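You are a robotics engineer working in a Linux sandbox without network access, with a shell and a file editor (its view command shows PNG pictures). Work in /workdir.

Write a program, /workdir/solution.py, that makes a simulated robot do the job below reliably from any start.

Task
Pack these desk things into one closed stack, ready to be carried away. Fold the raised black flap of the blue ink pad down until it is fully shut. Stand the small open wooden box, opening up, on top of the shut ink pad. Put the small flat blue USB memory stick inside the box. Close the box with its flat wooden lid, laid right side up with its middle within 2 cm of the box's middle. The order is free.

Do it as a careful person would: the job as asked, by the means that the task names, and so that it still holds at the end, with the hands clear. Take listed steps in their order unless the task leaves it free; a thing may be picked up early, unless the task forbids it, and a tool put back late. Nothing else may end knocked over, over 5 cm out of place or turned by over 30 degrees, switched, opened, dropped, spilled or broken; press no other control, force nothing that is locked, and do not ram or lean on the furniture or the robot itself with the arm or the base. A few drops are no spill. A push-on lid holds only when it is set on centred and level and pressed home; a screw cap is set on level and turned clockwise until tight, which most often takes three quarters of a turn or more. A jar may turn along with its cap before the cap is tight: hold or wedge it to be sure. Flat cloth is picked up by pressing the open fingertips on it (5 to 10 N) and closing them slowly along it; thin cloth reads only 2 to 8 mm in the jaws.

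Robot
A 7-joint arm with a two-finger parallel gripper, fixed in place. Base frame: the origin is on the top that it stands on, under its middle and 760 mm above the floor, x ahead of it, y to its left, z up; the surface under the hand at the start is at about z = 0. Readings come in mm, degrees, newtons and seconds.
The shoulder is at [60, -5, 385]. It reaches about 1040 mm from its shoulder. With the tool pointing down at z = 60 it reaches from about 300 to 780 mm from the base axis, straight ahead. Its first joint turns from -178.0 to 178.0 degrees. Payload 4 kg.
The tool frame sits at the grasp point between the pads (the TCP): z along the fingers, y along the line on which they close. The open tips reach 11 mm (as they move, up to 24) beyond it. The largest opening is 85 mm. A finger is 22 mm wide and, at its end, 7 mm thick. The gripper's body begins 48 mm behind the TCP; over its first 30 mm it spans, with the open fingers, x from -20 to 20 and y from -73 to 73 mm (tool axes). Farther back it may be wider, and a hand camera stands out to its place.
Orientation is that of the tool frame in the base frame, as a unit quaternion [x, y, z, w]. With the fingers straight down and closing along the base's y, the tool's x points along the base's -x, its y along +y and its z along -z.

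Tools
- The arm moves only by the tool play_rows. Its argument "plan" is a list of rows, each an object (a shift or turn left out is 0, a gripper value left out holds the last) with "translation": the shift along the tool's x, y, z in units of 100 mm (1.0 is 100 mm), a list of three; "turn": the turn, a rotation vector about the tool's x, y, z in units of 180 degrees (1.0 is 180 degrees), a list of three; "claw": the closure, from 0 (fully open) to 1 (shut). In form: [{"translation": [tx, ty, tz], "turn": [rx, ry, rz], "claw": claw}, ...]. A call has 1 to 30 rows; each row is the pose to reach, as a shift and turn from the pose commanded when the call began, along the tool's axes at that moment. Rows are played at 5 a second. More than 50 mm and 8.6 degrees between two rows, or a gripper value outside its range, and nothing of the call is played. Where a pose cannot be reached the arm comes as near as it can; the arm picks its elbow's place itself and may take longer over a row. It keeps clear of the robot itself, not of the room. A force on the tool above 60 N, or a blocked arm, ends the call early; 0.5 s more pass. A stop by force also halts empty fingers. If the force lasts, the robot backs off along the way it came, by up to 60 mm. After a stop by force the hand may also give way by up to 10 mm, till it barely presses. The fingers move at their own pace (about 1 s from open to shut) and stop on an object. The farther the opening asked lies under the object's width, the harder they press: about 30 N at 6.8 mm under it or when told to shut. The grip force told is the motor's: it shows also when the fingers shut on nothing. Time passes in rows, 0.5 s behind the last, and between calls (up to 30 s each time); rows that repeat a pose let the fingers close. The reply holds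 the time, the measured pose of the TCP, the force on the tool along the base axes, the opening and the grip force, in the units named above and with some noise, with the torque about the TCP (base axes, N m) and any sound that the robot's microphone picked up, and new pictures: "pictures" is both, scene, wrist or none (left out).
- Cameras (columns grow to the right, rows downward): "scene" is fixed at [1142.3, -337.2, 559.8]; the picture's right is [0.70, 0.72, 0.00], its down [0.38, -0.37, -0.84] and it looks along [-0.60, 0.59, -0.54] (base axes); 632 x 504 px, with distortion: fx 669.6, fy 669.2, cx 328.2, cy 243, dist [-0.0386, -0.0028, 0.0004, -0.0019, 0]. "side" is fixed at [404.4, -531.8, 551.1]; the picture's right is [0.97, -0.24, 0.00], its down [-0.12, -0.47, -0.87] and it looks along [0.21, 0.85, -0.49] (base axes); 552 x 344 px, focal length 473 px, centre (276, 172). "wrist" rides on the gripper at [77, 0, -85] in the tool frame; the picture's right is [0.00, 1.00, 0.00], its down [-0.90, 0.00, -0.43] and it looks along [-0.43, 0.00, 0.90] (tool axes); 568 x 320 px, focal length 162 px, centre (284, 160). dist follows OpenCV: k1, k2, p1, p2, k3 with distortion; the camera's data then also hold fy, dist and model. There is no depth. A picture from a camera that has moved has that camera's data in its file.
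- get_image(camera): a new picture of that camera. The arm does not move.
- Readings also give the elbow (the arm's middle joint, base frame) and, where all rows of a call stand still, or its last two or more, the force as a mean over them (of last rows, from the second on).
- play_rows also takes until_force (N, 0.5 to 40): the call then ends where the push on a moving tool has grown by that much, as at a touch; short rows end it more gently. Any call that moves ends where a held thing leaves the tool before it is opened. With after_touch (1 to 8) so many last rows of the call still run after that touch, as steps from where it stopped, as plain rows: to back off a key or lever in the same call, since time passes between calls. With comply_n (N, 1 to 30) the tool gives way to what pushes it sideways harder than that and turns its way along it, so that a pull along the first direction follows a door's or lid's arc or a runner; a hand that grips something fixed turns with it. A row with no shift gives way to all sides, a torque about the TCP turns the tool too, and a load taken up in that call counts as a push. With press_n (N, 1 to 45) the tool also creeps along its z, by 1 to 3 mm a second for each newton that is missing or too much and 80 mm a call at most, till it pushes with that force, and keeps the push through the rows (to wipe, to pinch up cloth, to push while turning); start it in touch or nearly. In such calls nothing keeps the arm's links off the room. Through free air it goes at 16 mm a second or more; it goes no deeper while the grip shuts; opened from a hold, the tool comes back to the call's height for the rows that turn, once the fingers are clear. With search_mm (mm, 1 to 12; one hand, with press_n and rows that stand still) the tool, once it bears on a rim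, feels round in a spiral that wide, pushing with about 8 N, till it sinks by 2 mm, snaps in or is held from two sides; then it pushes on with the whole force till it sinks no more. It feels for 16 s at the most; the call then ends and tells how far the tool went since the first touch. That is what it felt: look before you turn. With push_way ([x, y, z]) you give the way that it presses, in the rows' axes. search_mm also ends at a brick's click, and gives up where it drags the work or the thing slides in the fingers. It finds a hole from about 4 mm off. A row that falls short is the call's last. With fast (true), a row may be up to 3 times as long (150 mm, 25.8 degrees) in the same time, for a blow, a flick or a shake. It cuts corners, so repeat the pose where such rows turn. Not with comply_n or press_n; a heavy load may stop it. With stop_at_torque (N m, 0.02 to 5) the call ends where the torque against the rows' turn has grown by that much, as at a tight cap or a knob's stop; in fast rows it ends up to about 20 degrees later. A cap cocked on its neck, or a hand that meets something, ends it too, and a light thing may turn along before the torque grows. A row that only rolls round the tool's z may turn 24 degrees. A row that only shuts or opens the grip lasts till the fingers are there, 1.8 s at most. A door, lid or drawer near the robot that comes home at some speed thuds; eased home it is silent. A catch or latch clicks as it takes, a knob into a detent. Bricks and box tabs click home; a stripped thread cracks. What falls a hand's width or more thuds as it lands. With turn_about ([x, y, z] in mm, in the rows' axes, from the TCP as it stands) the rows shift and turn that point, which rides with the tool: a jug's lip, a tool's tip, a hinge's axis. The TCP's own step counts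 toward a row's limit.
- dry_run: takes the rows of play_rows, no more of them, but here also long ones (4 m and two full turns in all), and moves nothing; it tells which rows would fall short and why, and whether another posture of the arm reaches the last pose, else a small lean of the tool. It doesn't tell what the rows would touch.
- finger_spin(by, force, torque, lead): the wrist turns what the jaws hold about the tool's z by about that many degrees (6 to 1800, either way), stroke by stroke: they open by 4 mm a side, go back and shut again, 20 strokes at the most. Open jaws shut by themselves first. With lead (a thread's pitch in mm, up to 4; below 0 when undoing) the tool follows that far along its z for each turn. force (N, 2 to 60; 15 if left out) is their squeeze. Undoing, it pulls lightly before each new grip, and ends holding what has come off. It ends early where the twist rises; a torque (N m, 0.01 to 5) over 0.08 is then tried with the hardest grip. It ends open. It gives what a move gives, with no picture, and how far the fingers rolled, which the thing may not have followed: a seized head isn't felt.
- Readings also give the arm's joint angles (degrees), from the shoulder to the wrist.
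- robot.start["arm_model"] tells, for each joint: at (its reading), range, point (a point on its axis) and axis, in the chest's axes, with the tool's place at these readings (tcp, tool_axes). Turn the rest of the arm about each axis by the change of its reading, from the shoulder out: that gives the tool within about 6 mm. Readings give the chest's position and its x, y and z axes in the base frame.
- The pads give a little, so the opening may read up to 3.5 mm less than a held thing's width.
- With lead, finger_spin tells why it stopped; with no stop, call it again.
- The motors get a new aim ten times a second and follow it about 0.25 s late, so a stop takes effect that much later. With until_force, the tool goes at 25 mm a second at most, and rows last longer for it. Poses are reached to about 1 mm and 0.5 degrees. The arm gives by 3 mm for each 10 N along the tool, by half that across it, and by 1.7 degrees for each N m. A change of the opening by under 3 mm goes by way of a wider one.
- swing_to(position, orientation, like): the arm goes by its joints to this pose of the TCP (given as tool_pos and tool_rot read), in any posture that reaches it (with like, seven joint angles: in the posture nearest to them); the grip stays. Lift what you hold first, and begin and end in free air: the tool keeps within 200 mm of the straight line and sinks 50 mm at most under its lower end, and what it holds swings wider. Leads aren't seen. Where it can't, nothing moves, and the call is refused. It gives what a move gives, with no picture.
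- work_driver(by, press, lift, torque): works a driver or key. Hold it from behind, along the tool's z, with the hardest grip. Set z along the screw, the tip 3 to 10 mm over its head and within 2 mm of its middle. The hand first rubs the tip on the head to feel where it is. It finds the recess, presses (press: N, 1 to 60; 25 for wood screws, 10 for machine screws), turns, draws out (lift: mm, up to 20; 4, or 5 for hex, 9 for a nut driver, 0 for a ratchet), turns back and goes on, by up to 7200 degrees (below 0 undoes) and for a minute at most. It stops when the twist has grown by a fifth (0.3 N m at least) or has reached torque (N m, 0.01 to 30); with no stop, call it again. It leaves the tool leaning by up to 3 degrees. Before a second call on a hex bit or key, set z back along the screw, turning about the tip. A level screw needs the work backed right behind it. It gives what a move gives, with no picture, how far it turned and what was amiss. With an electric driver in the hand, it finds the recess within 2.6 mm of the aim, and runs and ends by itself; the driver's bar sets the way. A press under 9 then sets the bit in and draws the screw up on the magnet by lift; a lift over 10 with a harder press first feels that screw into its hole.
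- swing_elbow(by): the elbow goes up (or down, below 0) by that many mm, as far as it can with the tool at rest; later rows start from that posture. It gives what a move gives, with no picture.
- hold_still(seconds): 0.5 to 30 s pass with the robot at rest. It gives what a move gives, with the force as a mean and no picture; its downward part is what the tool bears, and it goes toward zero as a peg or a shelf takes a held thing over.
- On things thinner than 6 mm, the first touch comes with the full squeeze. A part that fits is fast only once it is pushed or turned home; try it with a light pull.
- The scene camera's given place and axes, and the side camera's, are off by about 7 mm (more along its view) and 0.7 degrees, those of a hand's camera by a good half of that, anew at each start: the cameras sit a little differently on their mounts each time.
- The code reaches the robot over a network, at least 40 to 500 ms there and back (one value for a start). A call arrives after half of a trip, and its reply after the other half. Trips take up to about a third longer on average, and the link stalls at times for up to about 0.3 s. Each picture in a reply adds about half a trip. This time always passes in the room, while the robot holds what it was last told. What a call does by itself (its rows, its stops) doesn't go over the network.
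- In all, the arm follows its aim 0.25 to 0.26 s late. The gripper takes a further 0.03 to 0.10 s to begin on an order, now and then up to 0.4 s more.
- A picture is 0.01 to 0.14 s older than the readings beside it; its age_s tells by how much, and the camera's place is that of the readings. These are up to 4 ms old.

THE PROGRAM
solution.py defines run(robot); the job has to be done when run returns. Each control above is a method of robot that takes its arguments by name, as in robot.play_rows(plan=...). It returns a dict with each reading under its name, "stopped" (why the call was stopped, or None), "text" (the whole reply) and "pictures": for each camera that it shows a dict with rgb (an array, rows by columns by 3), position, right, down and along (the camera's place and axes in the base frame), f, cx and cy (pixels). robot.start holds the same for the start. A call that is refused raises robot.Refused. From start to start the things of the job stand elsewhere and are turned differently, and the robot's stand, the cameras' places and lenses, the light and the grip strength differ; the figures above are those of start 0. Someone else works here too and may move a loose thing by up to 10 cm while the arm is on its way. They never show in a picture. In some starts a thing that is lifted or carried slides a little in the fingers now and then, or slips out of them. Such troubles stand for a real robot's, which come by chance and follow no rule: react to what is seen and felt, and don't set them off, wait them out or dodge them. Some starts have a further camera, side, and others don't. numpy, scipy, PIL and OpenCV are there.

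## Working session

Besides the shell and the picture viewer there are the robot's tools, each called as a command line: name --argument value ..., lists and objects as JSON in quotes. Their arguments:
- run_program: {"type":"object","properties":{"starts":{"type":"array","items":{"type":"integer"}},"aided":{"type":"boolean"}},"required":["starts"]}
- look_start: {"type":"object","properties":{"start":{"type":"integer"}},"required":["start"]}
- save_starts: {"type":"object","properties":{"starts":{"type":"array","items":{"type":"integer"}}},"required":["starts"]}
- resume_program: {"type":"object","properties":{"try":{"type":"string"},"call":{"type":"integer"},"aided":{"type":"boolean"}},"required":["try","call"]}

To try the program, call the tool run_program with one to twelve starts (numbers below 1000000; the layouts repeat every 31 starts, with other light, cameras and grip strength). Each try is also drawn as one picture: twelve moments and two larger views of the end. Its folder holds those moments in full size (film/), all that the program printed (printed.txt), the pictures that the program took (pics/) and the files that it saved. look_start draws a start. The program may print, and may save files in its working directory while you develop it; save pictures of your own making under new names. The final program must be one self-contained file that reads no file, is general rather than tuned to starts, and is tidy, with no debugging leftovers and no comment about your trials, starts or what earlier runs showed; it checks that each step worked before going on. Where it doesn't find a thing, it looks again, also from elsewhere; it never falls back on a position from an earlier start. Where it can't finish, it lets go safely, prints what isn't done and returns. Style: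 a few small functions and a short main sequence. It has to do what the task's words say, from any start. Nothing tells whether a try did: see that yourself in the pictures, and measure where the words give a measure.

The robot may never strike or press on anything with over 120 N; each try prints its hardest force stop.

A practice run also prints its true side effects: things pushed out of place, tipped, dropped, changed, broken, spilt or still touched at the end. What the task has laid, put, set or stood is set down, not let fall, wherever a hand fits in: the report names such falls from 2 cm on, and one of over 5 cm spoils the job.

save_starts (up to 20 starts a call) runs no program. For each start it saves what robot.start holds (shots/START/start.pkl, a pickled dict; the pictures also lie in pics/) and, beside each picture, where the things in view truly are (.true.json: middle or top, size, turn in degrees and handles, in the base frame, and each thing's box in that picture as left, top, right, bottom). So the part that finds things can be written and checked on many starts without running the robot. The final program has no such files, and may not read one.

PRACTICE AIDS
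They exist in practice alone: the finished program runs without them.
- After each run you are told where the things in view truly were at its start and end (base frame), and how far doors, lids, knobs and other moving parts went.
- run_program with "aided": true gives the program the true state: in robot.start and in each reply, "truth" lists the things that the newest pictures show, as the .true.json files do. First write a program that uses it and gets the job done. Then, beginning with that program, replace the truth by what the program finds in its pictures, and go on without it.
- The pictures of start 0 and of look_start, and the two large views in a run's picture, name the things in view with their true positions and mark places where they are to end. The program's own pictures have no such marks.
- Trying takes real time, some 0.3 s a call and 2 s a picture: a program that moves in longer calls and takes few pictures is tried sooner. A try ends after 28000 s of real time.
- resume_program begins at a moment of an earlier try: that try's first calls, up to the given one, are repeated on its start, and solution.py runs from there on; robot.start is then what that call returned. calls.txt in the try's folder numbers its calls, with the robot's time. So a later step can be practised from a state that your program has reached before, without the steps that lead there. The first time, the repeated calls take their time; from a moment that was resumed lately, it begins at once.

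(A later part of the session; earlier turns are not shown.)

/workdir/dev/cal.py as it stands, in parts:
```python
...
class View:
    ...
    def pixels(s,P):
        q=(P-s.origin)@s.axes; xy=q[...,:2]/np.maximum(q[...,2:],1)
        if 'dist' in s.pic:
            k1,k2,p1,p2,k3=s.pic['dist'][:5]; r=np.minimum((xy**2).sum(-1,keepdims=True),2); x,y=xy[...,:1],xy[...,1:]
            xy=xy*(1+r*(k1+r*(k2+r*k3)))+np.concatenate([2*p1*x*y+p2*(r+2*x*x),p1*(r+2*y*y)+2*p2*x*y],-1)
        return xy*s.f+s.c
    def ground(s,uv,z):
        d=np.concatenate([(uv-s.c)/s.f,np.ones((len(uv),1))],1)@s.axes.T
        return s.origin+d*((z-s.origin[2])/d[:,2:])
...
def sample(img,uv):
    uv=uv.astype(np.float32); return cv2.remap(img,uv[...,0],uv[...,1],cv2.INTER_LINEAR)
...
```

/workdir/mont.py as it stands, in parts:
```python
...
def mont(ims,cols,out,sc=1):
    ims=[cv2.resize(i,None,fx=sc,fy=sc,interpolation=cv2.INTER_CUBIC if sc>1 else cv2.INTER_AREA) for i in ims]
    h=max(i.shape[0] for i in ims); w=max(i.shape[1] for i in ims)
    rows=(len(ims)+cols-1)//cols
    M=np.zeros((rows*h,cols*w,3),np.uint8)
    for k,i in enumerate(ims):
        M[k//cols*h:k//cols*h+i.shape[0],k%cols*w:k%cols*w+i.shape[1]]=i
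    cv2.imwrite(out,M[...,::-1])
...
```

```bash
cd /workdir && cat dev/e4.py && cat dev/e5.py && cat dev/geo.py && cat mont.py && nproc && free -g
```

```text
SH=np.array([60,0,385.])
def ext(w): return np.sqrt(57.15**2-(w/2-4.9)**2)-32.6
def cl(w): return float(np.clip(1-w/85,0,1))
def tool3(y,p=0,r=0): return tool(y,p)@Rot.from_rotvec([np.radians(r),0,0]).as_matrix()
def reach(P,R): return np.linalg.norm(P-309.5*R[:,2]-SH)
def rel(P,R):
    W=P-309.5*R[:,2]-SH
    return wrap(np.degrees(np.arctan2(R[0,1],-R[1,1])-np.arctan2(W[1],W[0])))
def move(a,P,R,**kw):
    def dec(P,R):
        y=np.degrees(np.arctan2(R[0,1],-R[1,1])); return y,Rot.from_matrix(tool(y).T@R).as_rotvec()
    y0,t0=dec(a.p,a.R); y1,t1=dec(P,R)
    r0=rel(a.p,a.R); r0=a.q[6]+wrap(r0-a.q[6]); r1=rel(P,R)
    dy=(r1-r0)+wrap((y1-r1)-(y0-r0))
    n=int(abs(dy)//20)+1
    return a.go([(a.p+(P-a.p)*k/n,tool(y0+dy*k/n)@Rot.from_rotvec(t0+(t1-t0)*k/n).as_matrix()) for k in range(1,n+1)],**kw)
def run(robot):
    a=Arm(robot); T=a.truth
    for c,p in robot.start['pictures'].items(): a.log.append(dict(tag='start',cam=c,pic=p,p=a.p,R=a.R,truth=dict(T),opening=85))
    def st(n): t=T[n]; return (n,t['centre'],t['yaw'],t['tilt'],t['foot_top_z'])
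    def chk(r,tag):
        if r['stopped'] or 'reach' in r['text'] or 'heard' in r: print('!!',tag,r['stopped'],[l for l in r['text'].split('\n')[11:] if 'chest' not in l])
    try: job(a,robot,T,st,chk)
    finally: pickle.dump(a.log,open('log.pkl','wb'))
def job(a,robot,T,st,chk):
    N=['ink pad','wooden card box','blue memory stick','wooden lid']
    h=T['ink pad']['foot_top_z'][0]
    mid=np.mean([T[n]['centre'] for n in N],0); mid[2]=0
    d=mid-SH; d[2]=0; az=np.degrees(np.arctan2(d[1],d[0])); u=heading(az); rad=min(np.linalg.norm(d),560); mid=SH*[1,1,0]+u*rad
    chk(a.go([(np.r_[a.p[:2],460],a.R)]),'rise')
    sg=np.sign(a.q[6])
    chk(move(a,mid+UP*460-u*max(0,rad-520),tool(az+sg*100)),'over'); a.take(robot.swing_elbow(by=300)); a.say('high'); a.snap('survey')
    for off,z,ry,pi in [(0,220,100,0),(-70,170,30,15),(50,170,-30,0),(0,170,-100,15)]:
        chk(move(a,mid+u*off+UP*z,tool(az+sg*ry,pi)),'survey'); a.snap('survey')
    a.take(robot.swing_elbow(by=300)); a.say('surveyed')
    def best(tip,yaw,w,rollmax,after=None):
        out=[]
        for fl in (0,180):
            for pi in range(-15,56,5):
                for ro in range(-rollmax,rollmax+1,2):
                    R=tool3(yaw+fl,pi,ro); P=tip+UP*(11*abs(R[2,0])+w/2*abs(R[2,1]))-ext(w)*R[:,2]
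                    c=(pi/25)**2*(1 if pi>0 else 4)+(ro/(rollmax+.1))**2+(rel(P,R)/130)**4+sum(max(0,reach(P+UP*z,R)-716)+max(0,260-reach(P+UP*z,R)) for z in (0,60))
                    if after: c+=after(pi)[0]
                    out.append((c,P,R,pi,ro))
        return min(out,key=lambda o:o[0])
    # flap
    for att in range(3):
        pad=T['ink pad']; c=np.array(pad['centre']); c[2]=h; f=heading(pad['yaw']-90); piv=c-f*37+UP*8
        _,P,R,pi,ro=best(c-f*90+UP*50,pad['yaw']-90,0,10)
        chk(move(a,c+UP*125,R,claw=1),'pad'); a.snap('pad')
        if np.linalg.norm(np.array(T['ink pad']['centre'])[:2]-c[:2])<3: break
        print('PAD MOVED',st('ink pad'))
    def at(deg,rad=58):
        t=np.radians(deg); n=-np.sin(t)*f+np.cos(t)*UP
        return piv+rad*(np.cos(t)*f+np.sin(t)*UP)+n*8-f*11-R[:,2]*24
    s0=at(110)-f*22
    chk(a.go([(np.r_[s0[:2],h+125],R)]),'behind'); a.snap('behind')
    a.go([(s0,R)]); chk(a.go([(at(d),R) for d in range(110,9,-10)],step=12),'arc')
    r=a.go([(a.p-UP*18,R)],step=1.5,until_force=4); print('press',a.p[2]-h,pi,ro,r.get('heard'))
    a.go([(a.p+UP*70,R)],claw=0); a.snap('shut',('wrist','scene')); print(T['ink pad lid']['now'],st('ink pad'))
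    def transfer(name,dest,w,wopen,ztip,dyaw,rollmax,zdest,zcarry,wrel):
        def placing(pi):
            t=T[dest]; out=[]
            for fl in (0,180):
                R=tool3(t['yaw']+fl,pi); P=np.r_[t['centre'][:2],h+zdest+ztip+11*abs(R[2,0])]-ext(w)*R[:,2]
                out.append(((rel(P,R)/130)**4+max(0,reach(P,R)-716)+max(0,260-reach(P,R)),P,R))
            return min(out,key=lambda o:o[0])
        for att in range(4):
            b=T[name]; p=np.r_[b['centre'][:2],h+ztip]
            cst,P,R,pi,ro=best(p,b['yaw']+dyaw,w,rollmax,placing); print(name,'cost %.1f'%cst,pi,ro,'rel %d reach %d'%(rel(P,R),reach(P,R)))
            chk(move(a,P+UP*60,R,claw=cl(wopen)),'hover'); a.snap('hover '+name,('scene','wrist'))
            if np.linalg.norm(np.array(T[name]['centre'])[:2]-p[:2])>3: print('MOVED at hover',b['centre'],b['yaw'],st(name)); continue
            chk(a.go([(P+UP*20,R)]),'near'); a.go([(P+UP*20,R)]); chk(a.go([(P,R)],step=10,until_force=5),'at'); a.snap('at '+name); print('  err',a.p-P)
            if np.linalg.norm(np.array(T[name]['centre'])[:2]-p[:2])>3: print('MOVED at grasp',b['centre'],b['yaw'],st(name)); a.go([(P+UP*60,R)]); continue
            a.grip(cl(w-10)); print('  grip',a.r['opening'],a.r['finger_force'])
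            r=a.go([(a.p+UP*zcarry,R)],step=20); chk(r,'lift'); a.snap('lift '+name); print('  ',st(name))
            _,Q,S=placing(pi); Q2=Q+UP*(zcarry-zdest); y=np.degrees(np.arctan2(S[0,1],-S[1,1])); side=np.sign((a.p-Q)@S[:,1])
            if not r['stopped']:
                r=move(a,Q2-heading(y)*45+side*85*S[:,1],S); chk(r,'beside'); a.snap('beside '+name); print('  ',st(name),st(dest))
            if not r['stopped']:
                _,Q,S=placing(pi); Q2=Q+UP*(zcarry-zdest)
                r=move(a,Q2,S); chk(r,'over'); a.snap('over '+name); print('  ',st(name),st(dest))
            if r['stopped']: a.grip(cl(wopen)); a.go([(a.p+UP*50,a.R)]); a.snap('dropped '+name,('scene','wrist')); print('DROPPED',st(name)); continue
            a.go([(Q2,S)]); a.go([(Q-UP*8,S)],step=4,until_force=3); print('  down',a.p-Q)
            a.grip(cl(wrel)); a.go([(Q+UP*55,S)],step=20); a.snap('after '+name,('wrist','scene')); print('  ',st(name),st(dest)); return
    transfer('wooden card box','ink pad',62,80,8,0,8,16,30,78)
    transfer('blue memory stick','wooden card box',19,30,1.5,90,12,20,47,26)
    transfer('wooden lid','wooden card box',62,76,2,0,2,37,47,76)
SH=np.array([60,0,385.])
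def ext(w): return np.sqrt(57.15**2-(w/2-4.9)**2)-32.6
def cl(w): return float(np.clip(1-w/85,0,1))
def tool3(y,p=0,r=0): return tool(y,p)@Rot.from_rotvec([np.radians(r),0,0]).as_matrix()
def reach(P,R): return np.linalg.norm(P-309.5*R[:,2]-SH)
def rel(P,R):
    W=P-309.5*R[:,2]-SH
    return wrap(np.degrees(np.arctan2(R[0,1],-R[1,1])-np.arctan2(W[1],W[0])))
def move(a,P,R,**kw):
    def dec(P,R):
        y=np.degrees(np.arctan2(R[0,1],-R[1,1])); return y,Rot.from_matrix(tool(y).T@R).as_rotvec()
    y0,t0=dec(a.p,a.R); y1,t1=dec(P,R)
    r0=rel(a.p,a.R); r0=a.q[6]+wrap(r0-a.q[6]); r1=rel(P,R)
    dy=(r1-r0)+wrap((y1-r1)-(y0-r0))
    n=int(abs(dy)//20)+1
    return a.go([(a.p+(P-a.p)*k/n,tool(y0+dy*k/n)@Rot.from_rotvec(t0+(t1-t0)*k/n).as_matrix()) for k in range(1,n+1)],**kw)

def swivel(a):
    W=a.p-309.5*a.R[:,2]-SH; E=np.array(a.r['elbow'])-SH; u=W/np.linalg.norm(W); l=np.cross(UP,u); l/=np.linalg.norm(l); v=np.cross(u,l)
    return round(float(np.degrees(np.arctan2(E@l,E@v))),1)
def run(robot):
    a=Arm(robot); P=np.array([620,150,150.]); az=15
    def S(t): print(t,swivel(a),a.q.round().astype(int),a.r['time_s'])
    S('start')
    move(a,P,tool(az+90)); S('90')
    for k in range(2): a.take(robot.swing_elbow(by=300)); S('up')
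    a.go([(P-UP*80,a.R)]); S('down'); a.go([(P,a.R)]); S('back')
    for r in (45,0,-45,-90): move(a,P,tool(az+r)); S(r)
    for k in range(2): a.take(robot.swing_elbow(by=300)); S('up')
    a.take(robot.swing_elbow(by=-20)); S('dn20'); a.take(robot.swing_elbow(by=20)); S('up20')
    a.go([(P-UP*80,a.R)]); S('down'); a.go([(P+[100,0,0],a.R)]); S('out'); a.go([(P,a.R)]); S('back')
    for r in (0,90): move(a,P,tool(az+r)); S(r)
    for P,y,p in [((560,120,380),90,70),((560,120,380),90,100),((720,120,330),70,100),((600,300,250),20,80)]:
        move(a,np.array(P,float),tool(y,p+15)); a.snap('room')
    pickle.dump(a.log,open('log.pkl','wb'))
import sys; sys.path[:0]=['dev','.']
from cal import *
from mont import mont
C=pickle.load(open('dev/cal.pkl','rb'))
ims=[]
def ortho(s,tag,name,z,dy=0):
    f=f'runs/007_start{s}/log.pkl'; L=pickle.load(open(f,'rb')); l=[l for l in L if l['tag']==tag and l['cam']=='wrist'][0]
    t=l['truth'][name]; v=View(l['pic'],C[f][:6]); a=np.radians(t['yaw']+dy); R=Rot.from_rotvec([0,0,a]).as_matrix()
    G=grid([0,0],0,70,1/3)@R.T+np.r_[t['centre'][:2],t['foot_top_z'][0]+z]
    im=(255*(sample(l['pic']['rgb'],v.pixels(G))/255)**.7).astype(np.uint8)
    for k in range(0,421,30):
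        im[k,205:216]=(255,0,0); im[205:216,k]=(255,0,0)
    ims.append(im)
    g=im.astype(float)
    for nm,pr in (('x',g[150:200].mean(0) if 'stick' not in name else g[195:204].mean(0)),('y',g[:,150:200].mean(1))):
        d=np.linalg.norm(np.gradient(pr,axis=0),axis=1); pk=[(round(i/3-70,1),round(d[i])) for i in range(2,419) if d[i]==d[i-2:i+3].max() and d[i]>3.5]
        print(s,tag[:12],nm,pk)
ortho(24,'pad','ink pad',13); ortho(1,'pad','ink pad',13); ortho(1,'shut','ink pad',16); ortho(0,'at wooden card box','wooden card box',24)
ortho(7,'at wooden card box','wooden card box',24); ortho(7,'at wooden lid','wooden lid',8); ortho(7,'hover blue memory stick','blue memory stick',10,90); ortho(27,'hover wooden card box','wooden card box',24)
mont(ims,4,'v/a.png')
import pickle,sys,numpy as np,cv2
def mont(ims,cols,out,sc=1):
    ims=[cv2.resize(i,None,fx=sc,fy=sc,interpolation=cv2.INTER_CUBIC if sc>1 else cv2.INTER_AREA) for i in ims]
    h=max(i.shape[0] for i in ims); w=max(i.shape[1] for i in ims)
    rows=(len(ims)+cols-1)//cols
    M=np.zeros((rows*h,cols*w,3),np.uint8)
    for k,i in enumerate(ims):
        M[k//cols*h:k//cols*h+i.shape[0],k%cols*w:k%cols*w+i.shape[1]]=i
    cv2.imwrite(out,M[...,::-1])
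if __name__=='__main__':
    cam=sys.argv[1]; ims=[]
    for s in sys.argv[3:]:
        d=pickle.load(open(f'shots/{s}/start.pkl','rb'))
        i=d['pictures'][cam]['rgb'].copy(); cv2.putText(i,s,(5,25),0,0.9,(255,255,0),2); ims.append(i)
    mont(ims,3,sys.argv[2])
2
               total        used        free      shared  buff/cache   available
Mem:               3           0           3           0           0           3
Swap:              0           0           0
```

```bash
cd /workdir && python mont.py scene v/a.png 0 1 2 3 6 7 && python - <<'E'
import pickle,numpy as np
from mont import mont
import cv2
L=pickle.load(open('runs/007_start7/log.pkl','rb'))
ims=[]
for l in L:
    if l['cam']=='wrist':
        i=l['pic']['rgb'].copy(); cv2.putText(i,l['tag'],(5,20),0,0.6,(255,255,0),2); ims.append(i)
print(len(ims))
mont(ims[:15],3,'v/b.png')
mont(ims[15:],3,'v/c.png')
E
```

```text
27
```

View /workdir/v/a.png

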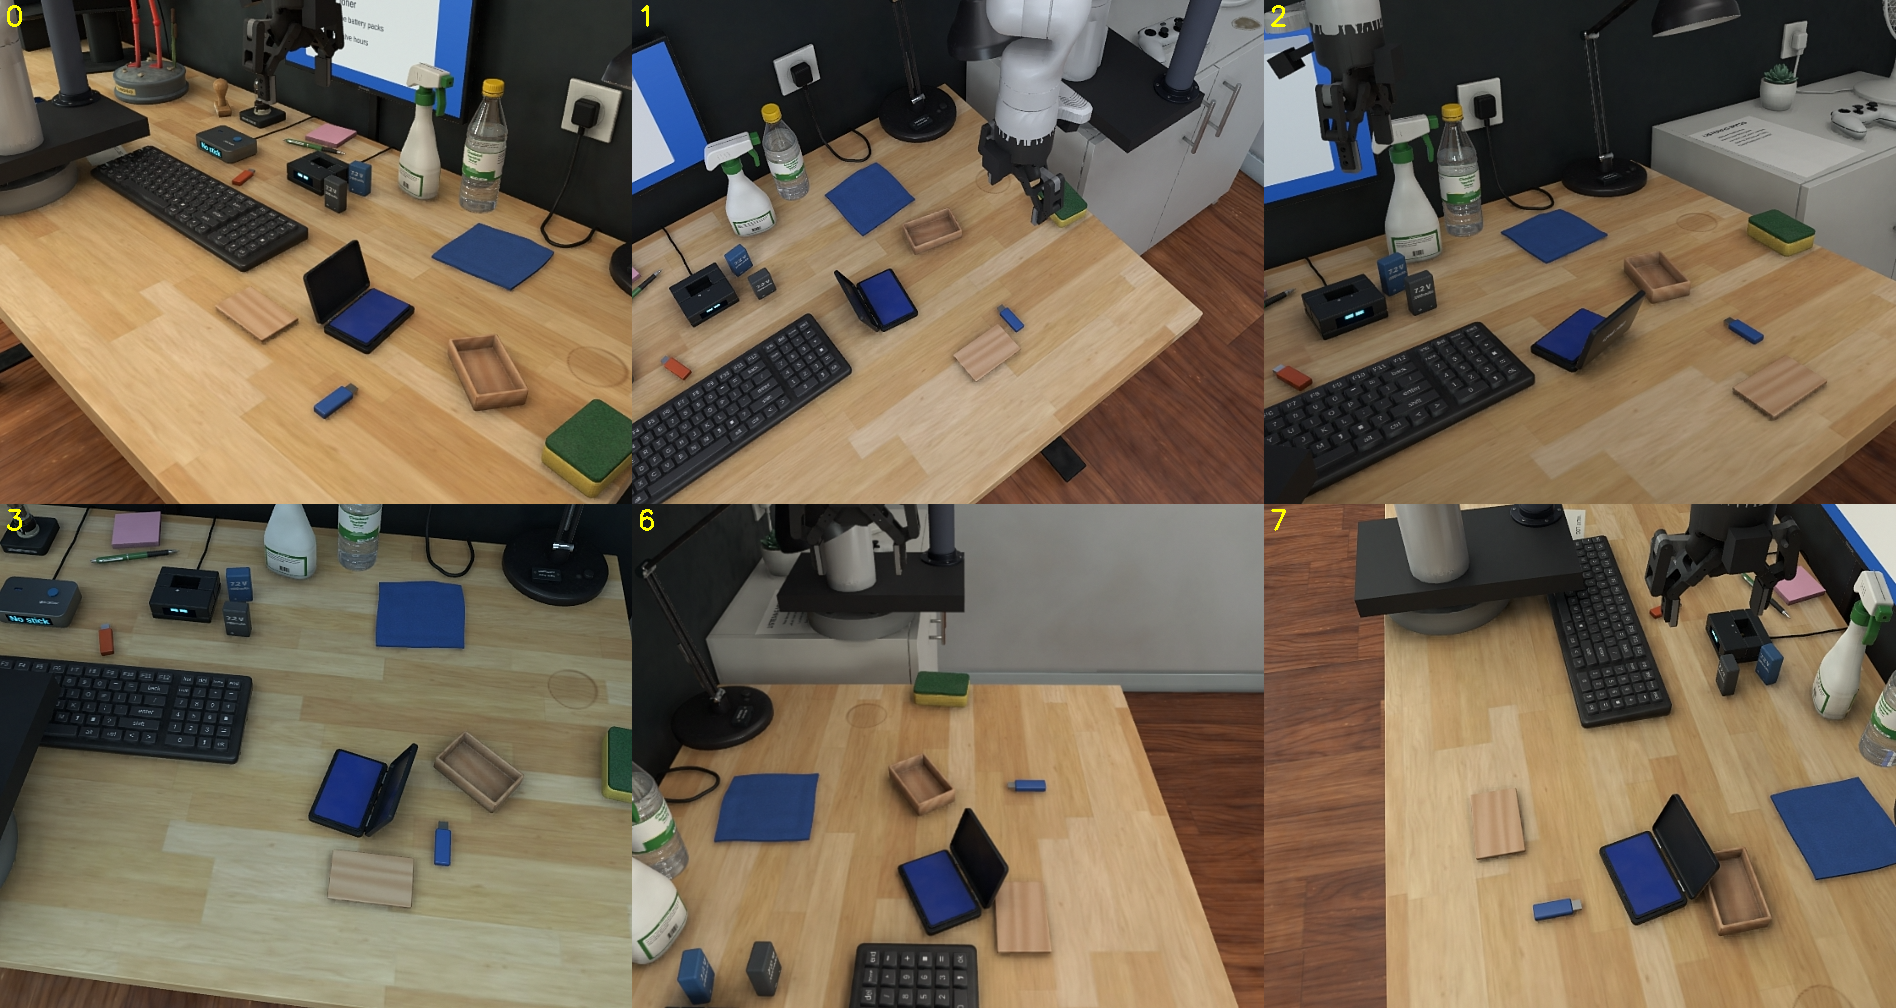

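View /workdir/v/b.png

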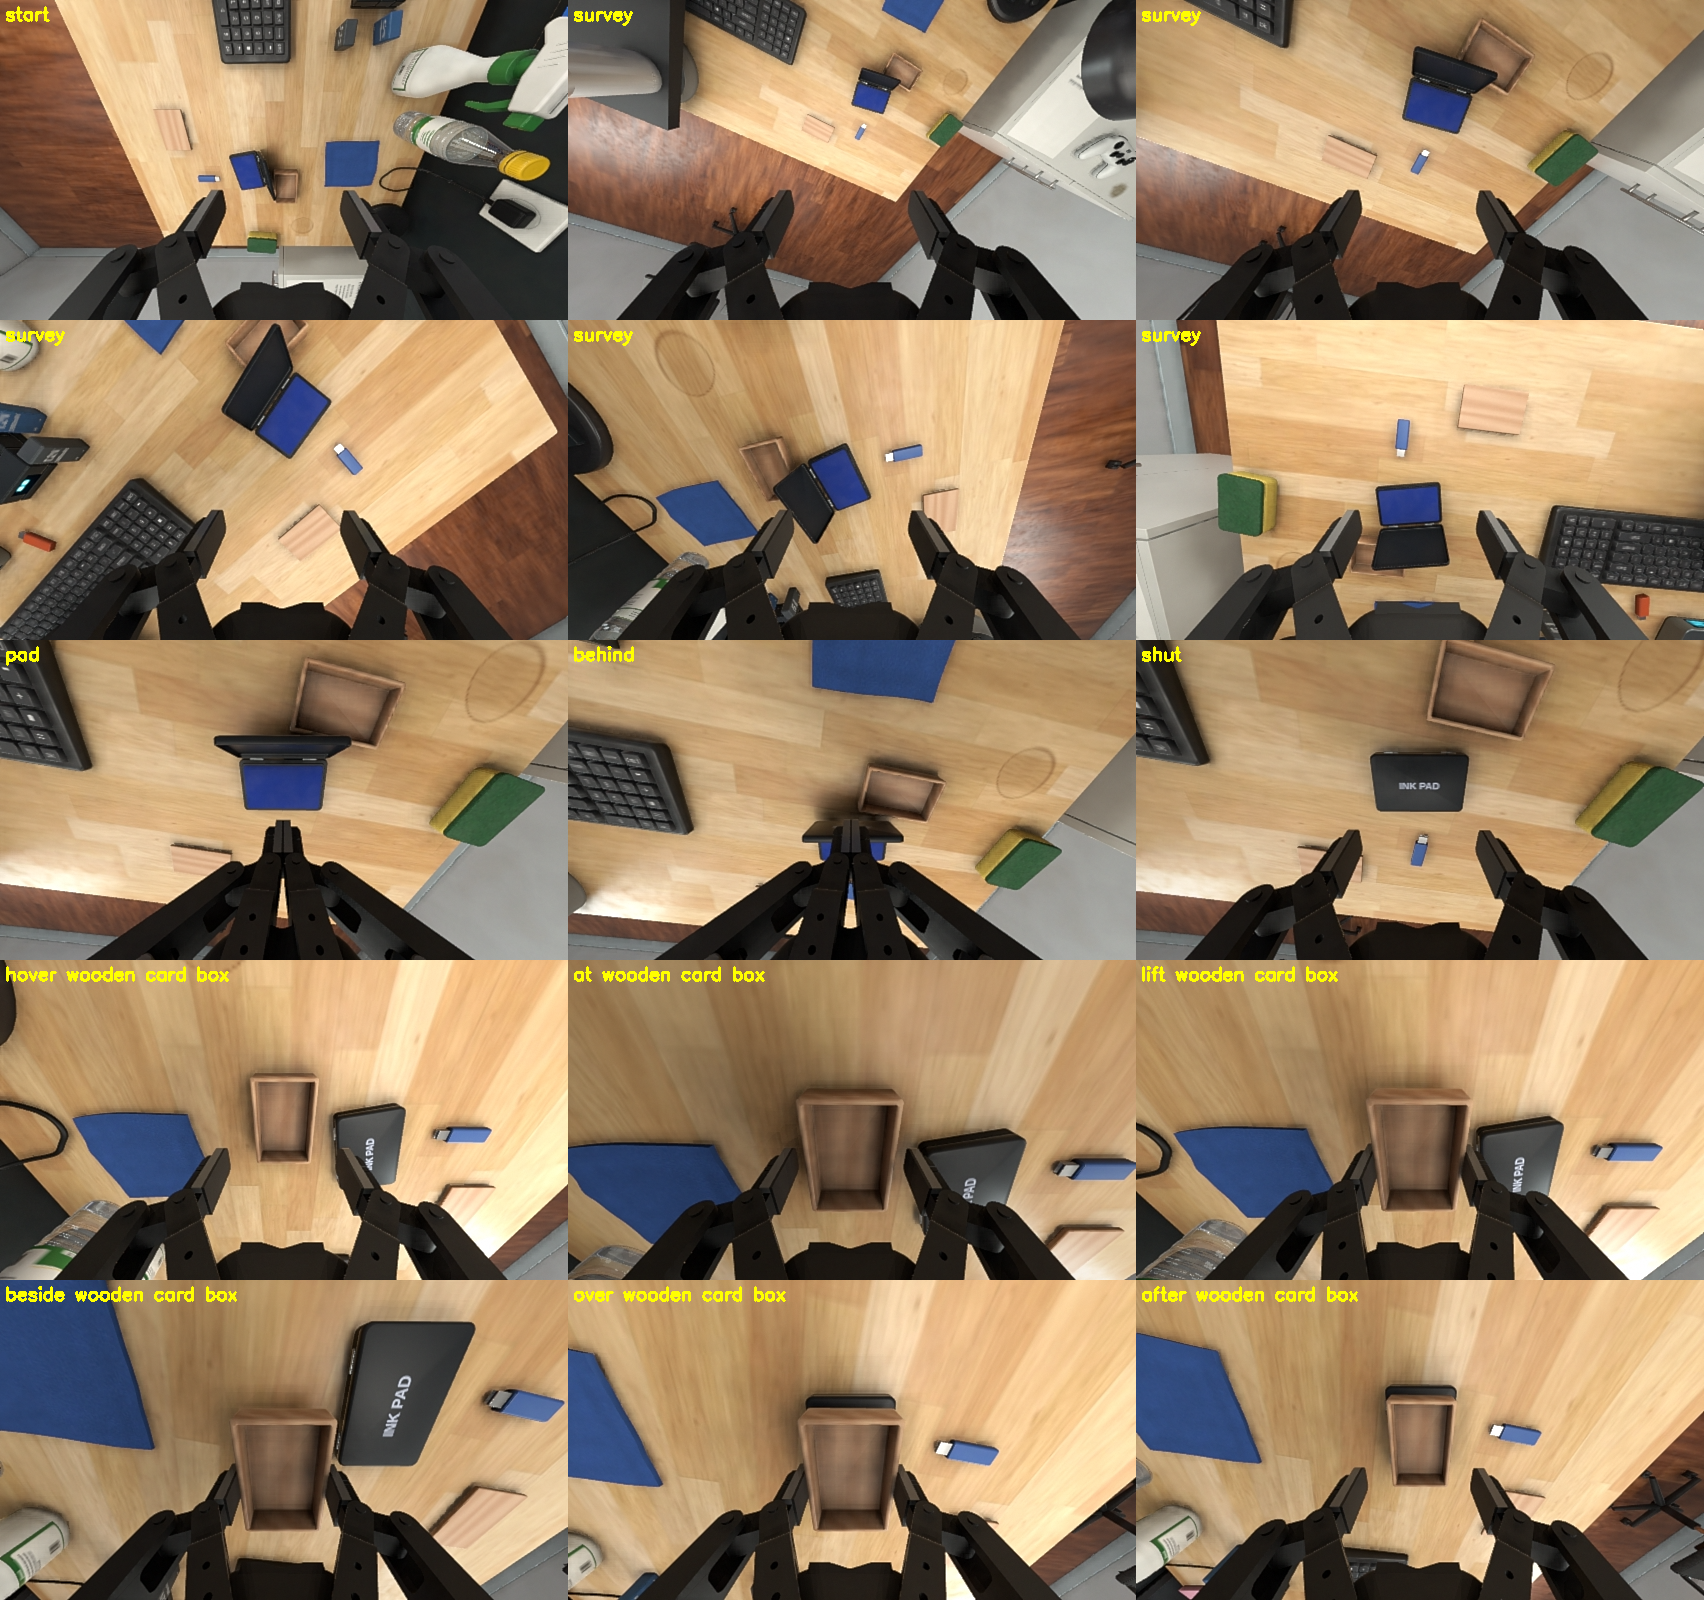

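View /workdir/v/c.png

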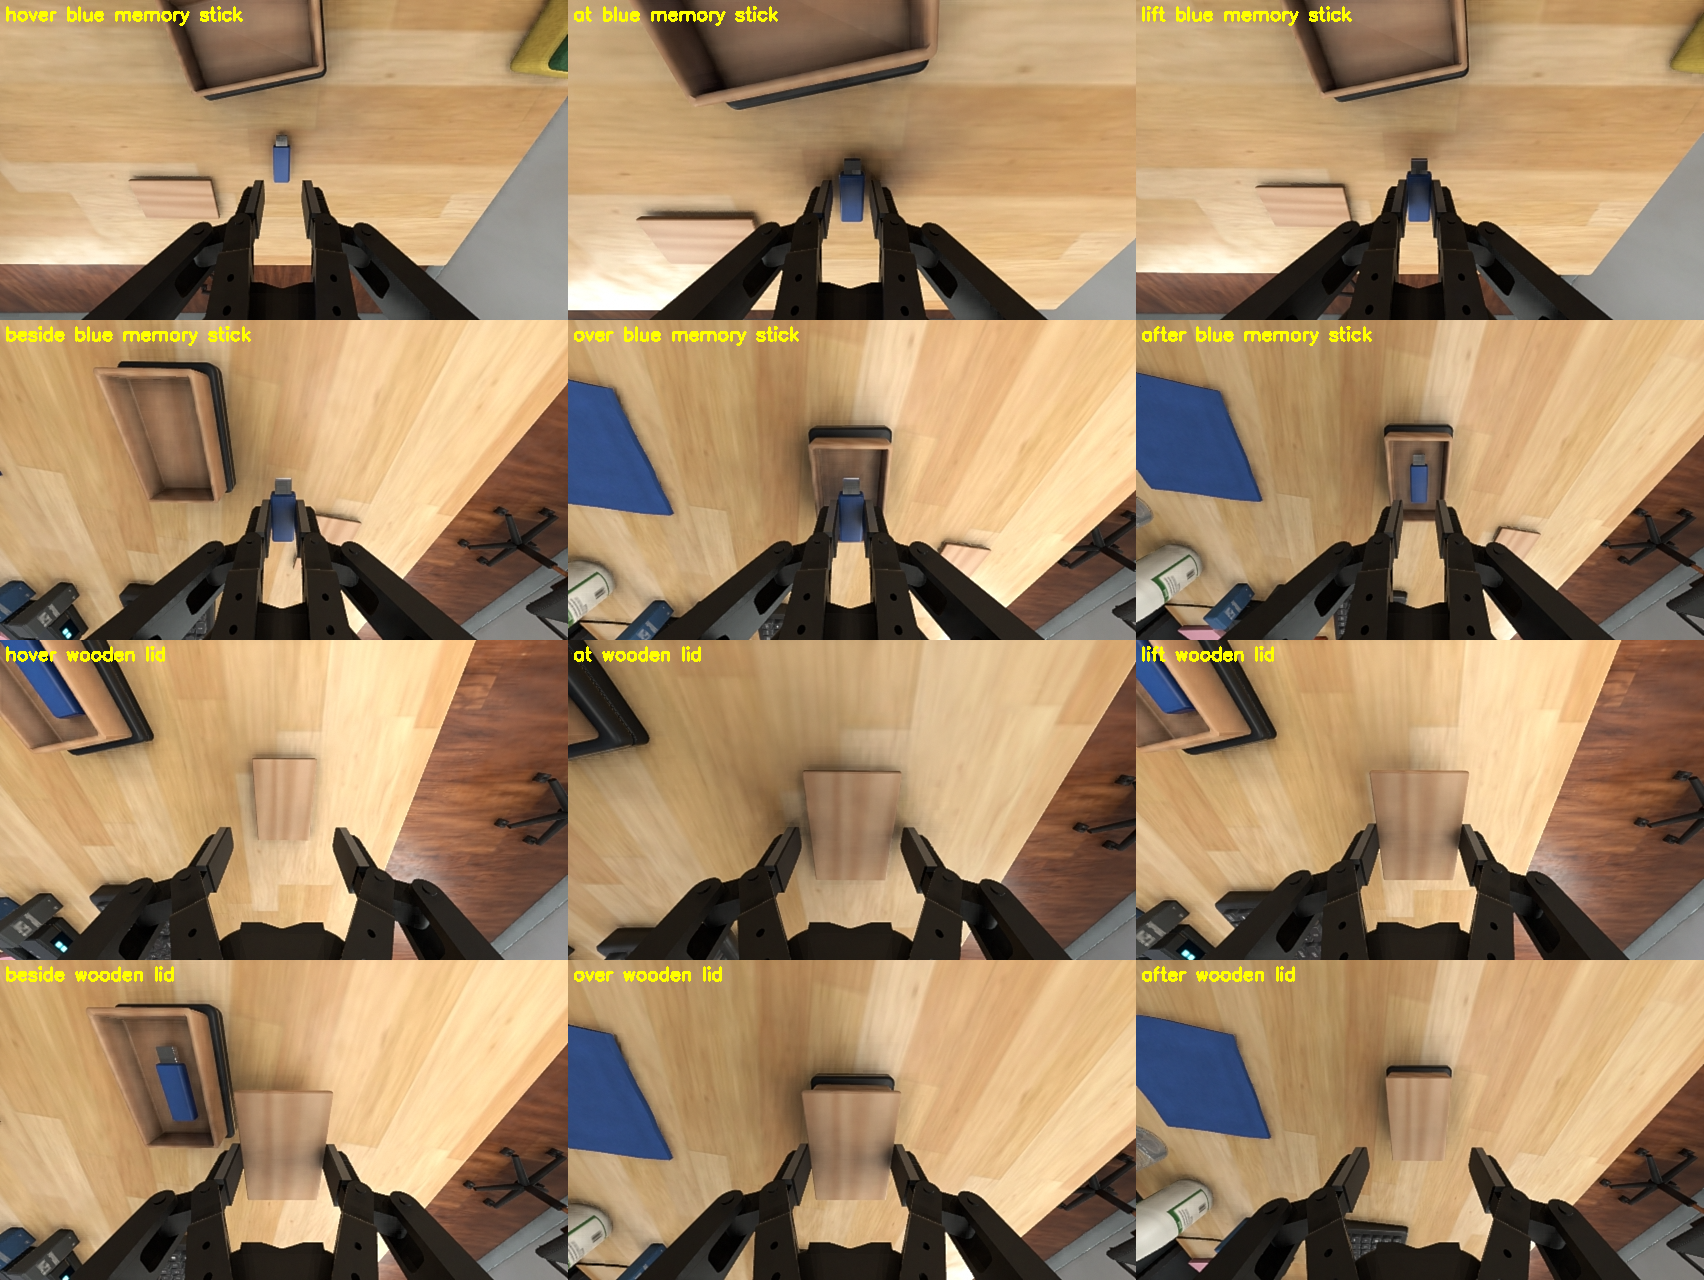

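```bash
cd /workdir && cat > dev/col.py <<'E'
import sys; sys.path[:0]=['dev','.']
from cal import *
import json
C=pickle.load(open('dev/cal.pkl','rb'))
def pts(t,hx,hy,z,dy=0,off=0):
    R=Rot.from_rotvec([0,0,np.radians(t['yaw']+dy)]).as_matrix()
    X,Y=np.meshgrid(np.linspace(-hx,hx,12)+off,np.linspace(-hy,hy,8))
    return np.stack([X,Y,0*X],-1)@R.T+np.r_[t['centre'][:2],t['foot_top_z'][0]+z]
def feat(rgb):
    l=np.log(rgb.astype(np.float32)+8); return np.stack([l[...,1],l[...,0]-l[...,1],l[...,1]-l[...,2]],-1)
def desk(F):
    f=F.reshape(-1,3); k=(f[:,0]>np.percentile(f[:,0],50)-.1)&(f[:,2]>.15)&(f[:,1]>-.05); f=f[k]
    m=np.median(f,0); c=np.polyfit(f[:,2],f[:,1],1); return m,c
rows={}
def do(key,v,T):
    F=feat(v.pic['rgb']); m,c=desk(F); o=[m]
    for n,a in [('wooden lid',(40,22,8)),('wooden card box',(35,18,20)),('ink pad',(35,18,13)),('blue memory stick',(14,4,10,90,-6))]:
        if n not in T: o.append(np.full(3,np.nan)); continue
        o.append(np.median(sample(F,v.pixels(pts(T[n],*a))).reshape(-1,3),0)-m)
    rows.setdefault(key,[]).append(np.r_[np.concatenate(o),c[0]])
for f in C:
    L=pickle.load(open(f,'rb'))
    for l in [l for l in L if l['tag']=='survey'][:2]: do('wrist',View(l['pic'],C[f][:6]),l['truth'])
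E=[]
for s in range(40):
    d=pickle.load(open(f'shots/{s}/start.pkl','rb'))
    T={t['name']:t for t in json.load(open(glob.glob(f'shots/{s}/pics/*scene*.true.json')[0]))['things']}
    v=View(d['pictures']['scene']); do('scene',v,T)
    N=[n for n in ['ink pad','wooden card box','blue memory stick','wooden lid'] if n in T]
    mid=np.mean([T[n]['centre'] for n in N],0); ax=v.ground(v.c[None],0)[0]
    E.append(np.r_[len(N),mid[:2],ax[:2]-mid[:2],T['ink pad']['centre'][:2]-mid[:2],max(np.linalg.norm(T[n]['centre'][:2]-mid[:2]) for n in N)])
for k,r in rows.items():
    r=np.array(r); print(k)
    for i,n in enumerate(['desk','lid','box','felt','stick']): print(' ',n,[np.nanpercentile(r[:,3*i:3*i+3],p,axis=0) for p in (2,15,50,85,98)])
    print(' slope',np.percentile(r[:,-1],[5,50,95]))
print(np.array(E)[:31].round().astype(int).tolist())
E
python dev/col.py | sed 's/array//g'
```

```text
wrist
  desk [([4.77, 0.15, 0.22]), ([4.94, 0.16, 0.28]), ([5.1 , 0.19, 0.3 ]), ([5.2 , 0.23, 0.33]), ([5.28, 0.31, 0.38])]
  lid [([-0.04, -0.03, -0.11]), ([ 0.04, -0.  , -0.1 ]), ([ 0.09,  0.  , -0.08]), ([ 0.14,  0.01, -0.07]), ([ 0.25,  0.03, -0.06])]
  box [([-0.53,  0.04, -0.06]), ([-0.46,  0.06, -0.06]), ([-0.36,  0.08, -0.03]), ([-0.28,  0.1 , -0.  ]), ([-0.2 ,  0.12,  0.02])]
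  felt [([-1.09, -0.52, -1.06]), ([-1.02, -0.51, -1.05]), ([-0.95, -0.49, -1.04]), ([-0.89, -0.48, -1.02]), ([-0.8 , -0.47, -1.01])]
  stick [([-1.68, -0.45, -0.72]), ([-0.45, -0.43, -0.67]), ([-0.34, -0.38, -0.63]), ([-0.28, -0.34, -0.6 ]), ([-0.16, -0.09, -0.3 ])]
 slope [0.13 0.42 0.63]
scene
  desk [([4.84, 0.1 , 0.22]), ([4.93, 0.15, 0.26]), ([5.02, 0.18, 0.29]), ([5.12, 0.21, 0.32]), ([5.19, 0.24, 0.34])]
  lid [([-0.08,  0.01, -0.08]), ([-0.05,  0.01, -0.08]), ([ 0.01,  0.02, -0.06]), ([ 0.06,  0.03, -0.05]), ([ 0.1 ,  0.04, -0.04])]
  box [([-0.53,  0.07, -0.05]), ([-0.48,  0.08, -0.04]), ([-0.39,  0.09, -0.03]), ([-0.32,  0.1 , -0.02]), ([-0.24,  0.11, -0.01])]
  felt [([-1.16, -0.52, -1.07]), ([-1.03, -0.51, -1.06]), ([-0.98, -0.49, -1.05]), ([-0.94, -0.45, -1.01]), ([-0.91, -0.16, -0.38])]
  stick [([-1.06, -0.66, -0.83]), ([-0.74, -0.62, -0.81]), ([-0.55, -0.38, -0.67]), ([-0.28,  0.01,  0.01]), ([-0.02,  0.06,  0.07])]
 slope [0.24 0.36 0.57]
[[4, 730, 121, -218, 157, -30, 52, 153], [4, 535, 218, -71, -65, 93, -70, 150], [4, 441, 563, -151, 236, -138, -34, 147], [4, 580, 118, -129, 98, -80, 31, 113], [4, 544, 149, -217, 29, 11, -23, 204], [4, 516, 106, -4, -168, -78, -24, 200], [4, 585, 231, -142, -28, 84, -49, 133], [4, 586, 156, -215, 25, 11, 44, 158], [4, 688, 190, -153, 200, -61, 38, 173], [4, 770, 141, -239, 160, -125, 105, 163], [4, 729, 114, -208, 105, -5, -38, 212], [4, 547, 178, -292, -5, -110, 72, 131], [4, 570, 246, -112, -84, 98, -89, 142], [4, 547, 138, -246, 193, -59, 60, 163], [4, 579, 158, -219, 83, 48, 36, 197], [4, 537, 176, -156, -75, -60, 98, 216], [4, 543, 136, -228, 71, -19, -12, 177], [4, 525, 182, 91, -208, -71, 104, 168], [4, 552, 349, 0, -208, 26, 8, 166], [4, 584, 129, -173, 85, -42, 34, 186], [4, 620, 258, 36, -157, 58, -48, 186],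 [4, 603, 218, -94, 7, 37, -104, 206], [4, 533, 287, -46, -267, 102, -2, 222], [4, 560, 318, 80, -241, 94, -44, 204], [4, 550, 138, -31, 228, -127, -15, 128], [4, 498, 168, -199, 41, -14, 10, 169], [4, 372, 579, -218, 46, -142, -24, 144], [4, 572, 188, -241, 96, 78, 10, 213], [4, 578, 126, -228, -49, -28, 8, 183], [4, 412, 144, -214, 61, -30, 56, 161], [4, 587, 257, -146, -119, 91, -43, 119]]
```

```bash
cd /workdir && cat > dev/col2.py <<'E'
import sys; sys.path[:0]=['dev','.']
from cal import *
from mont import mont
def feat(rgb):
    l=np.log(cv2.GaussianBlur(rgb.astype(np.float32),(0,0),1)+8); return np.stack([l[...,1],l[...,0]-l[...,1],l[...,1]-l[...,2]],-1)
def show(rgb):
    F=feat(rgb); f=F.reshape(-1,3); k=(f[:,0]>np.percentile(f[:,0],50)-.1)&(f[:,2]>.15)&(f[:,1]>-.05); m=np.median(f[k],0); D=F-m
    p=D[...,1]-.5*D[...,2]
    return [rgb,np.repeat(np.uint8(np.clip(100+p*1500,0,255))[...,None],3,-1)]
ims=[]
for s,tag,k in [(0,'survey',1),(2,'survey',2),(3,'hover wooden lid',0),(7,'hover wooden lid',0),(12,'survey',1),(20,'survey',3),(22,'survey',1),(27,'survey',4)]:
    L=pickle.load(open(f'runs/007_start{s}/log.pkl','rb')); l=[l for l in L if l['tag']==tag and l['cam']=='wrist'][k]
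    ims+=show(l['pic']['rgb'])
mont(ims,4,'v/a.png',.85)
E
python dev/col2.py
```

```text
(no output)
```

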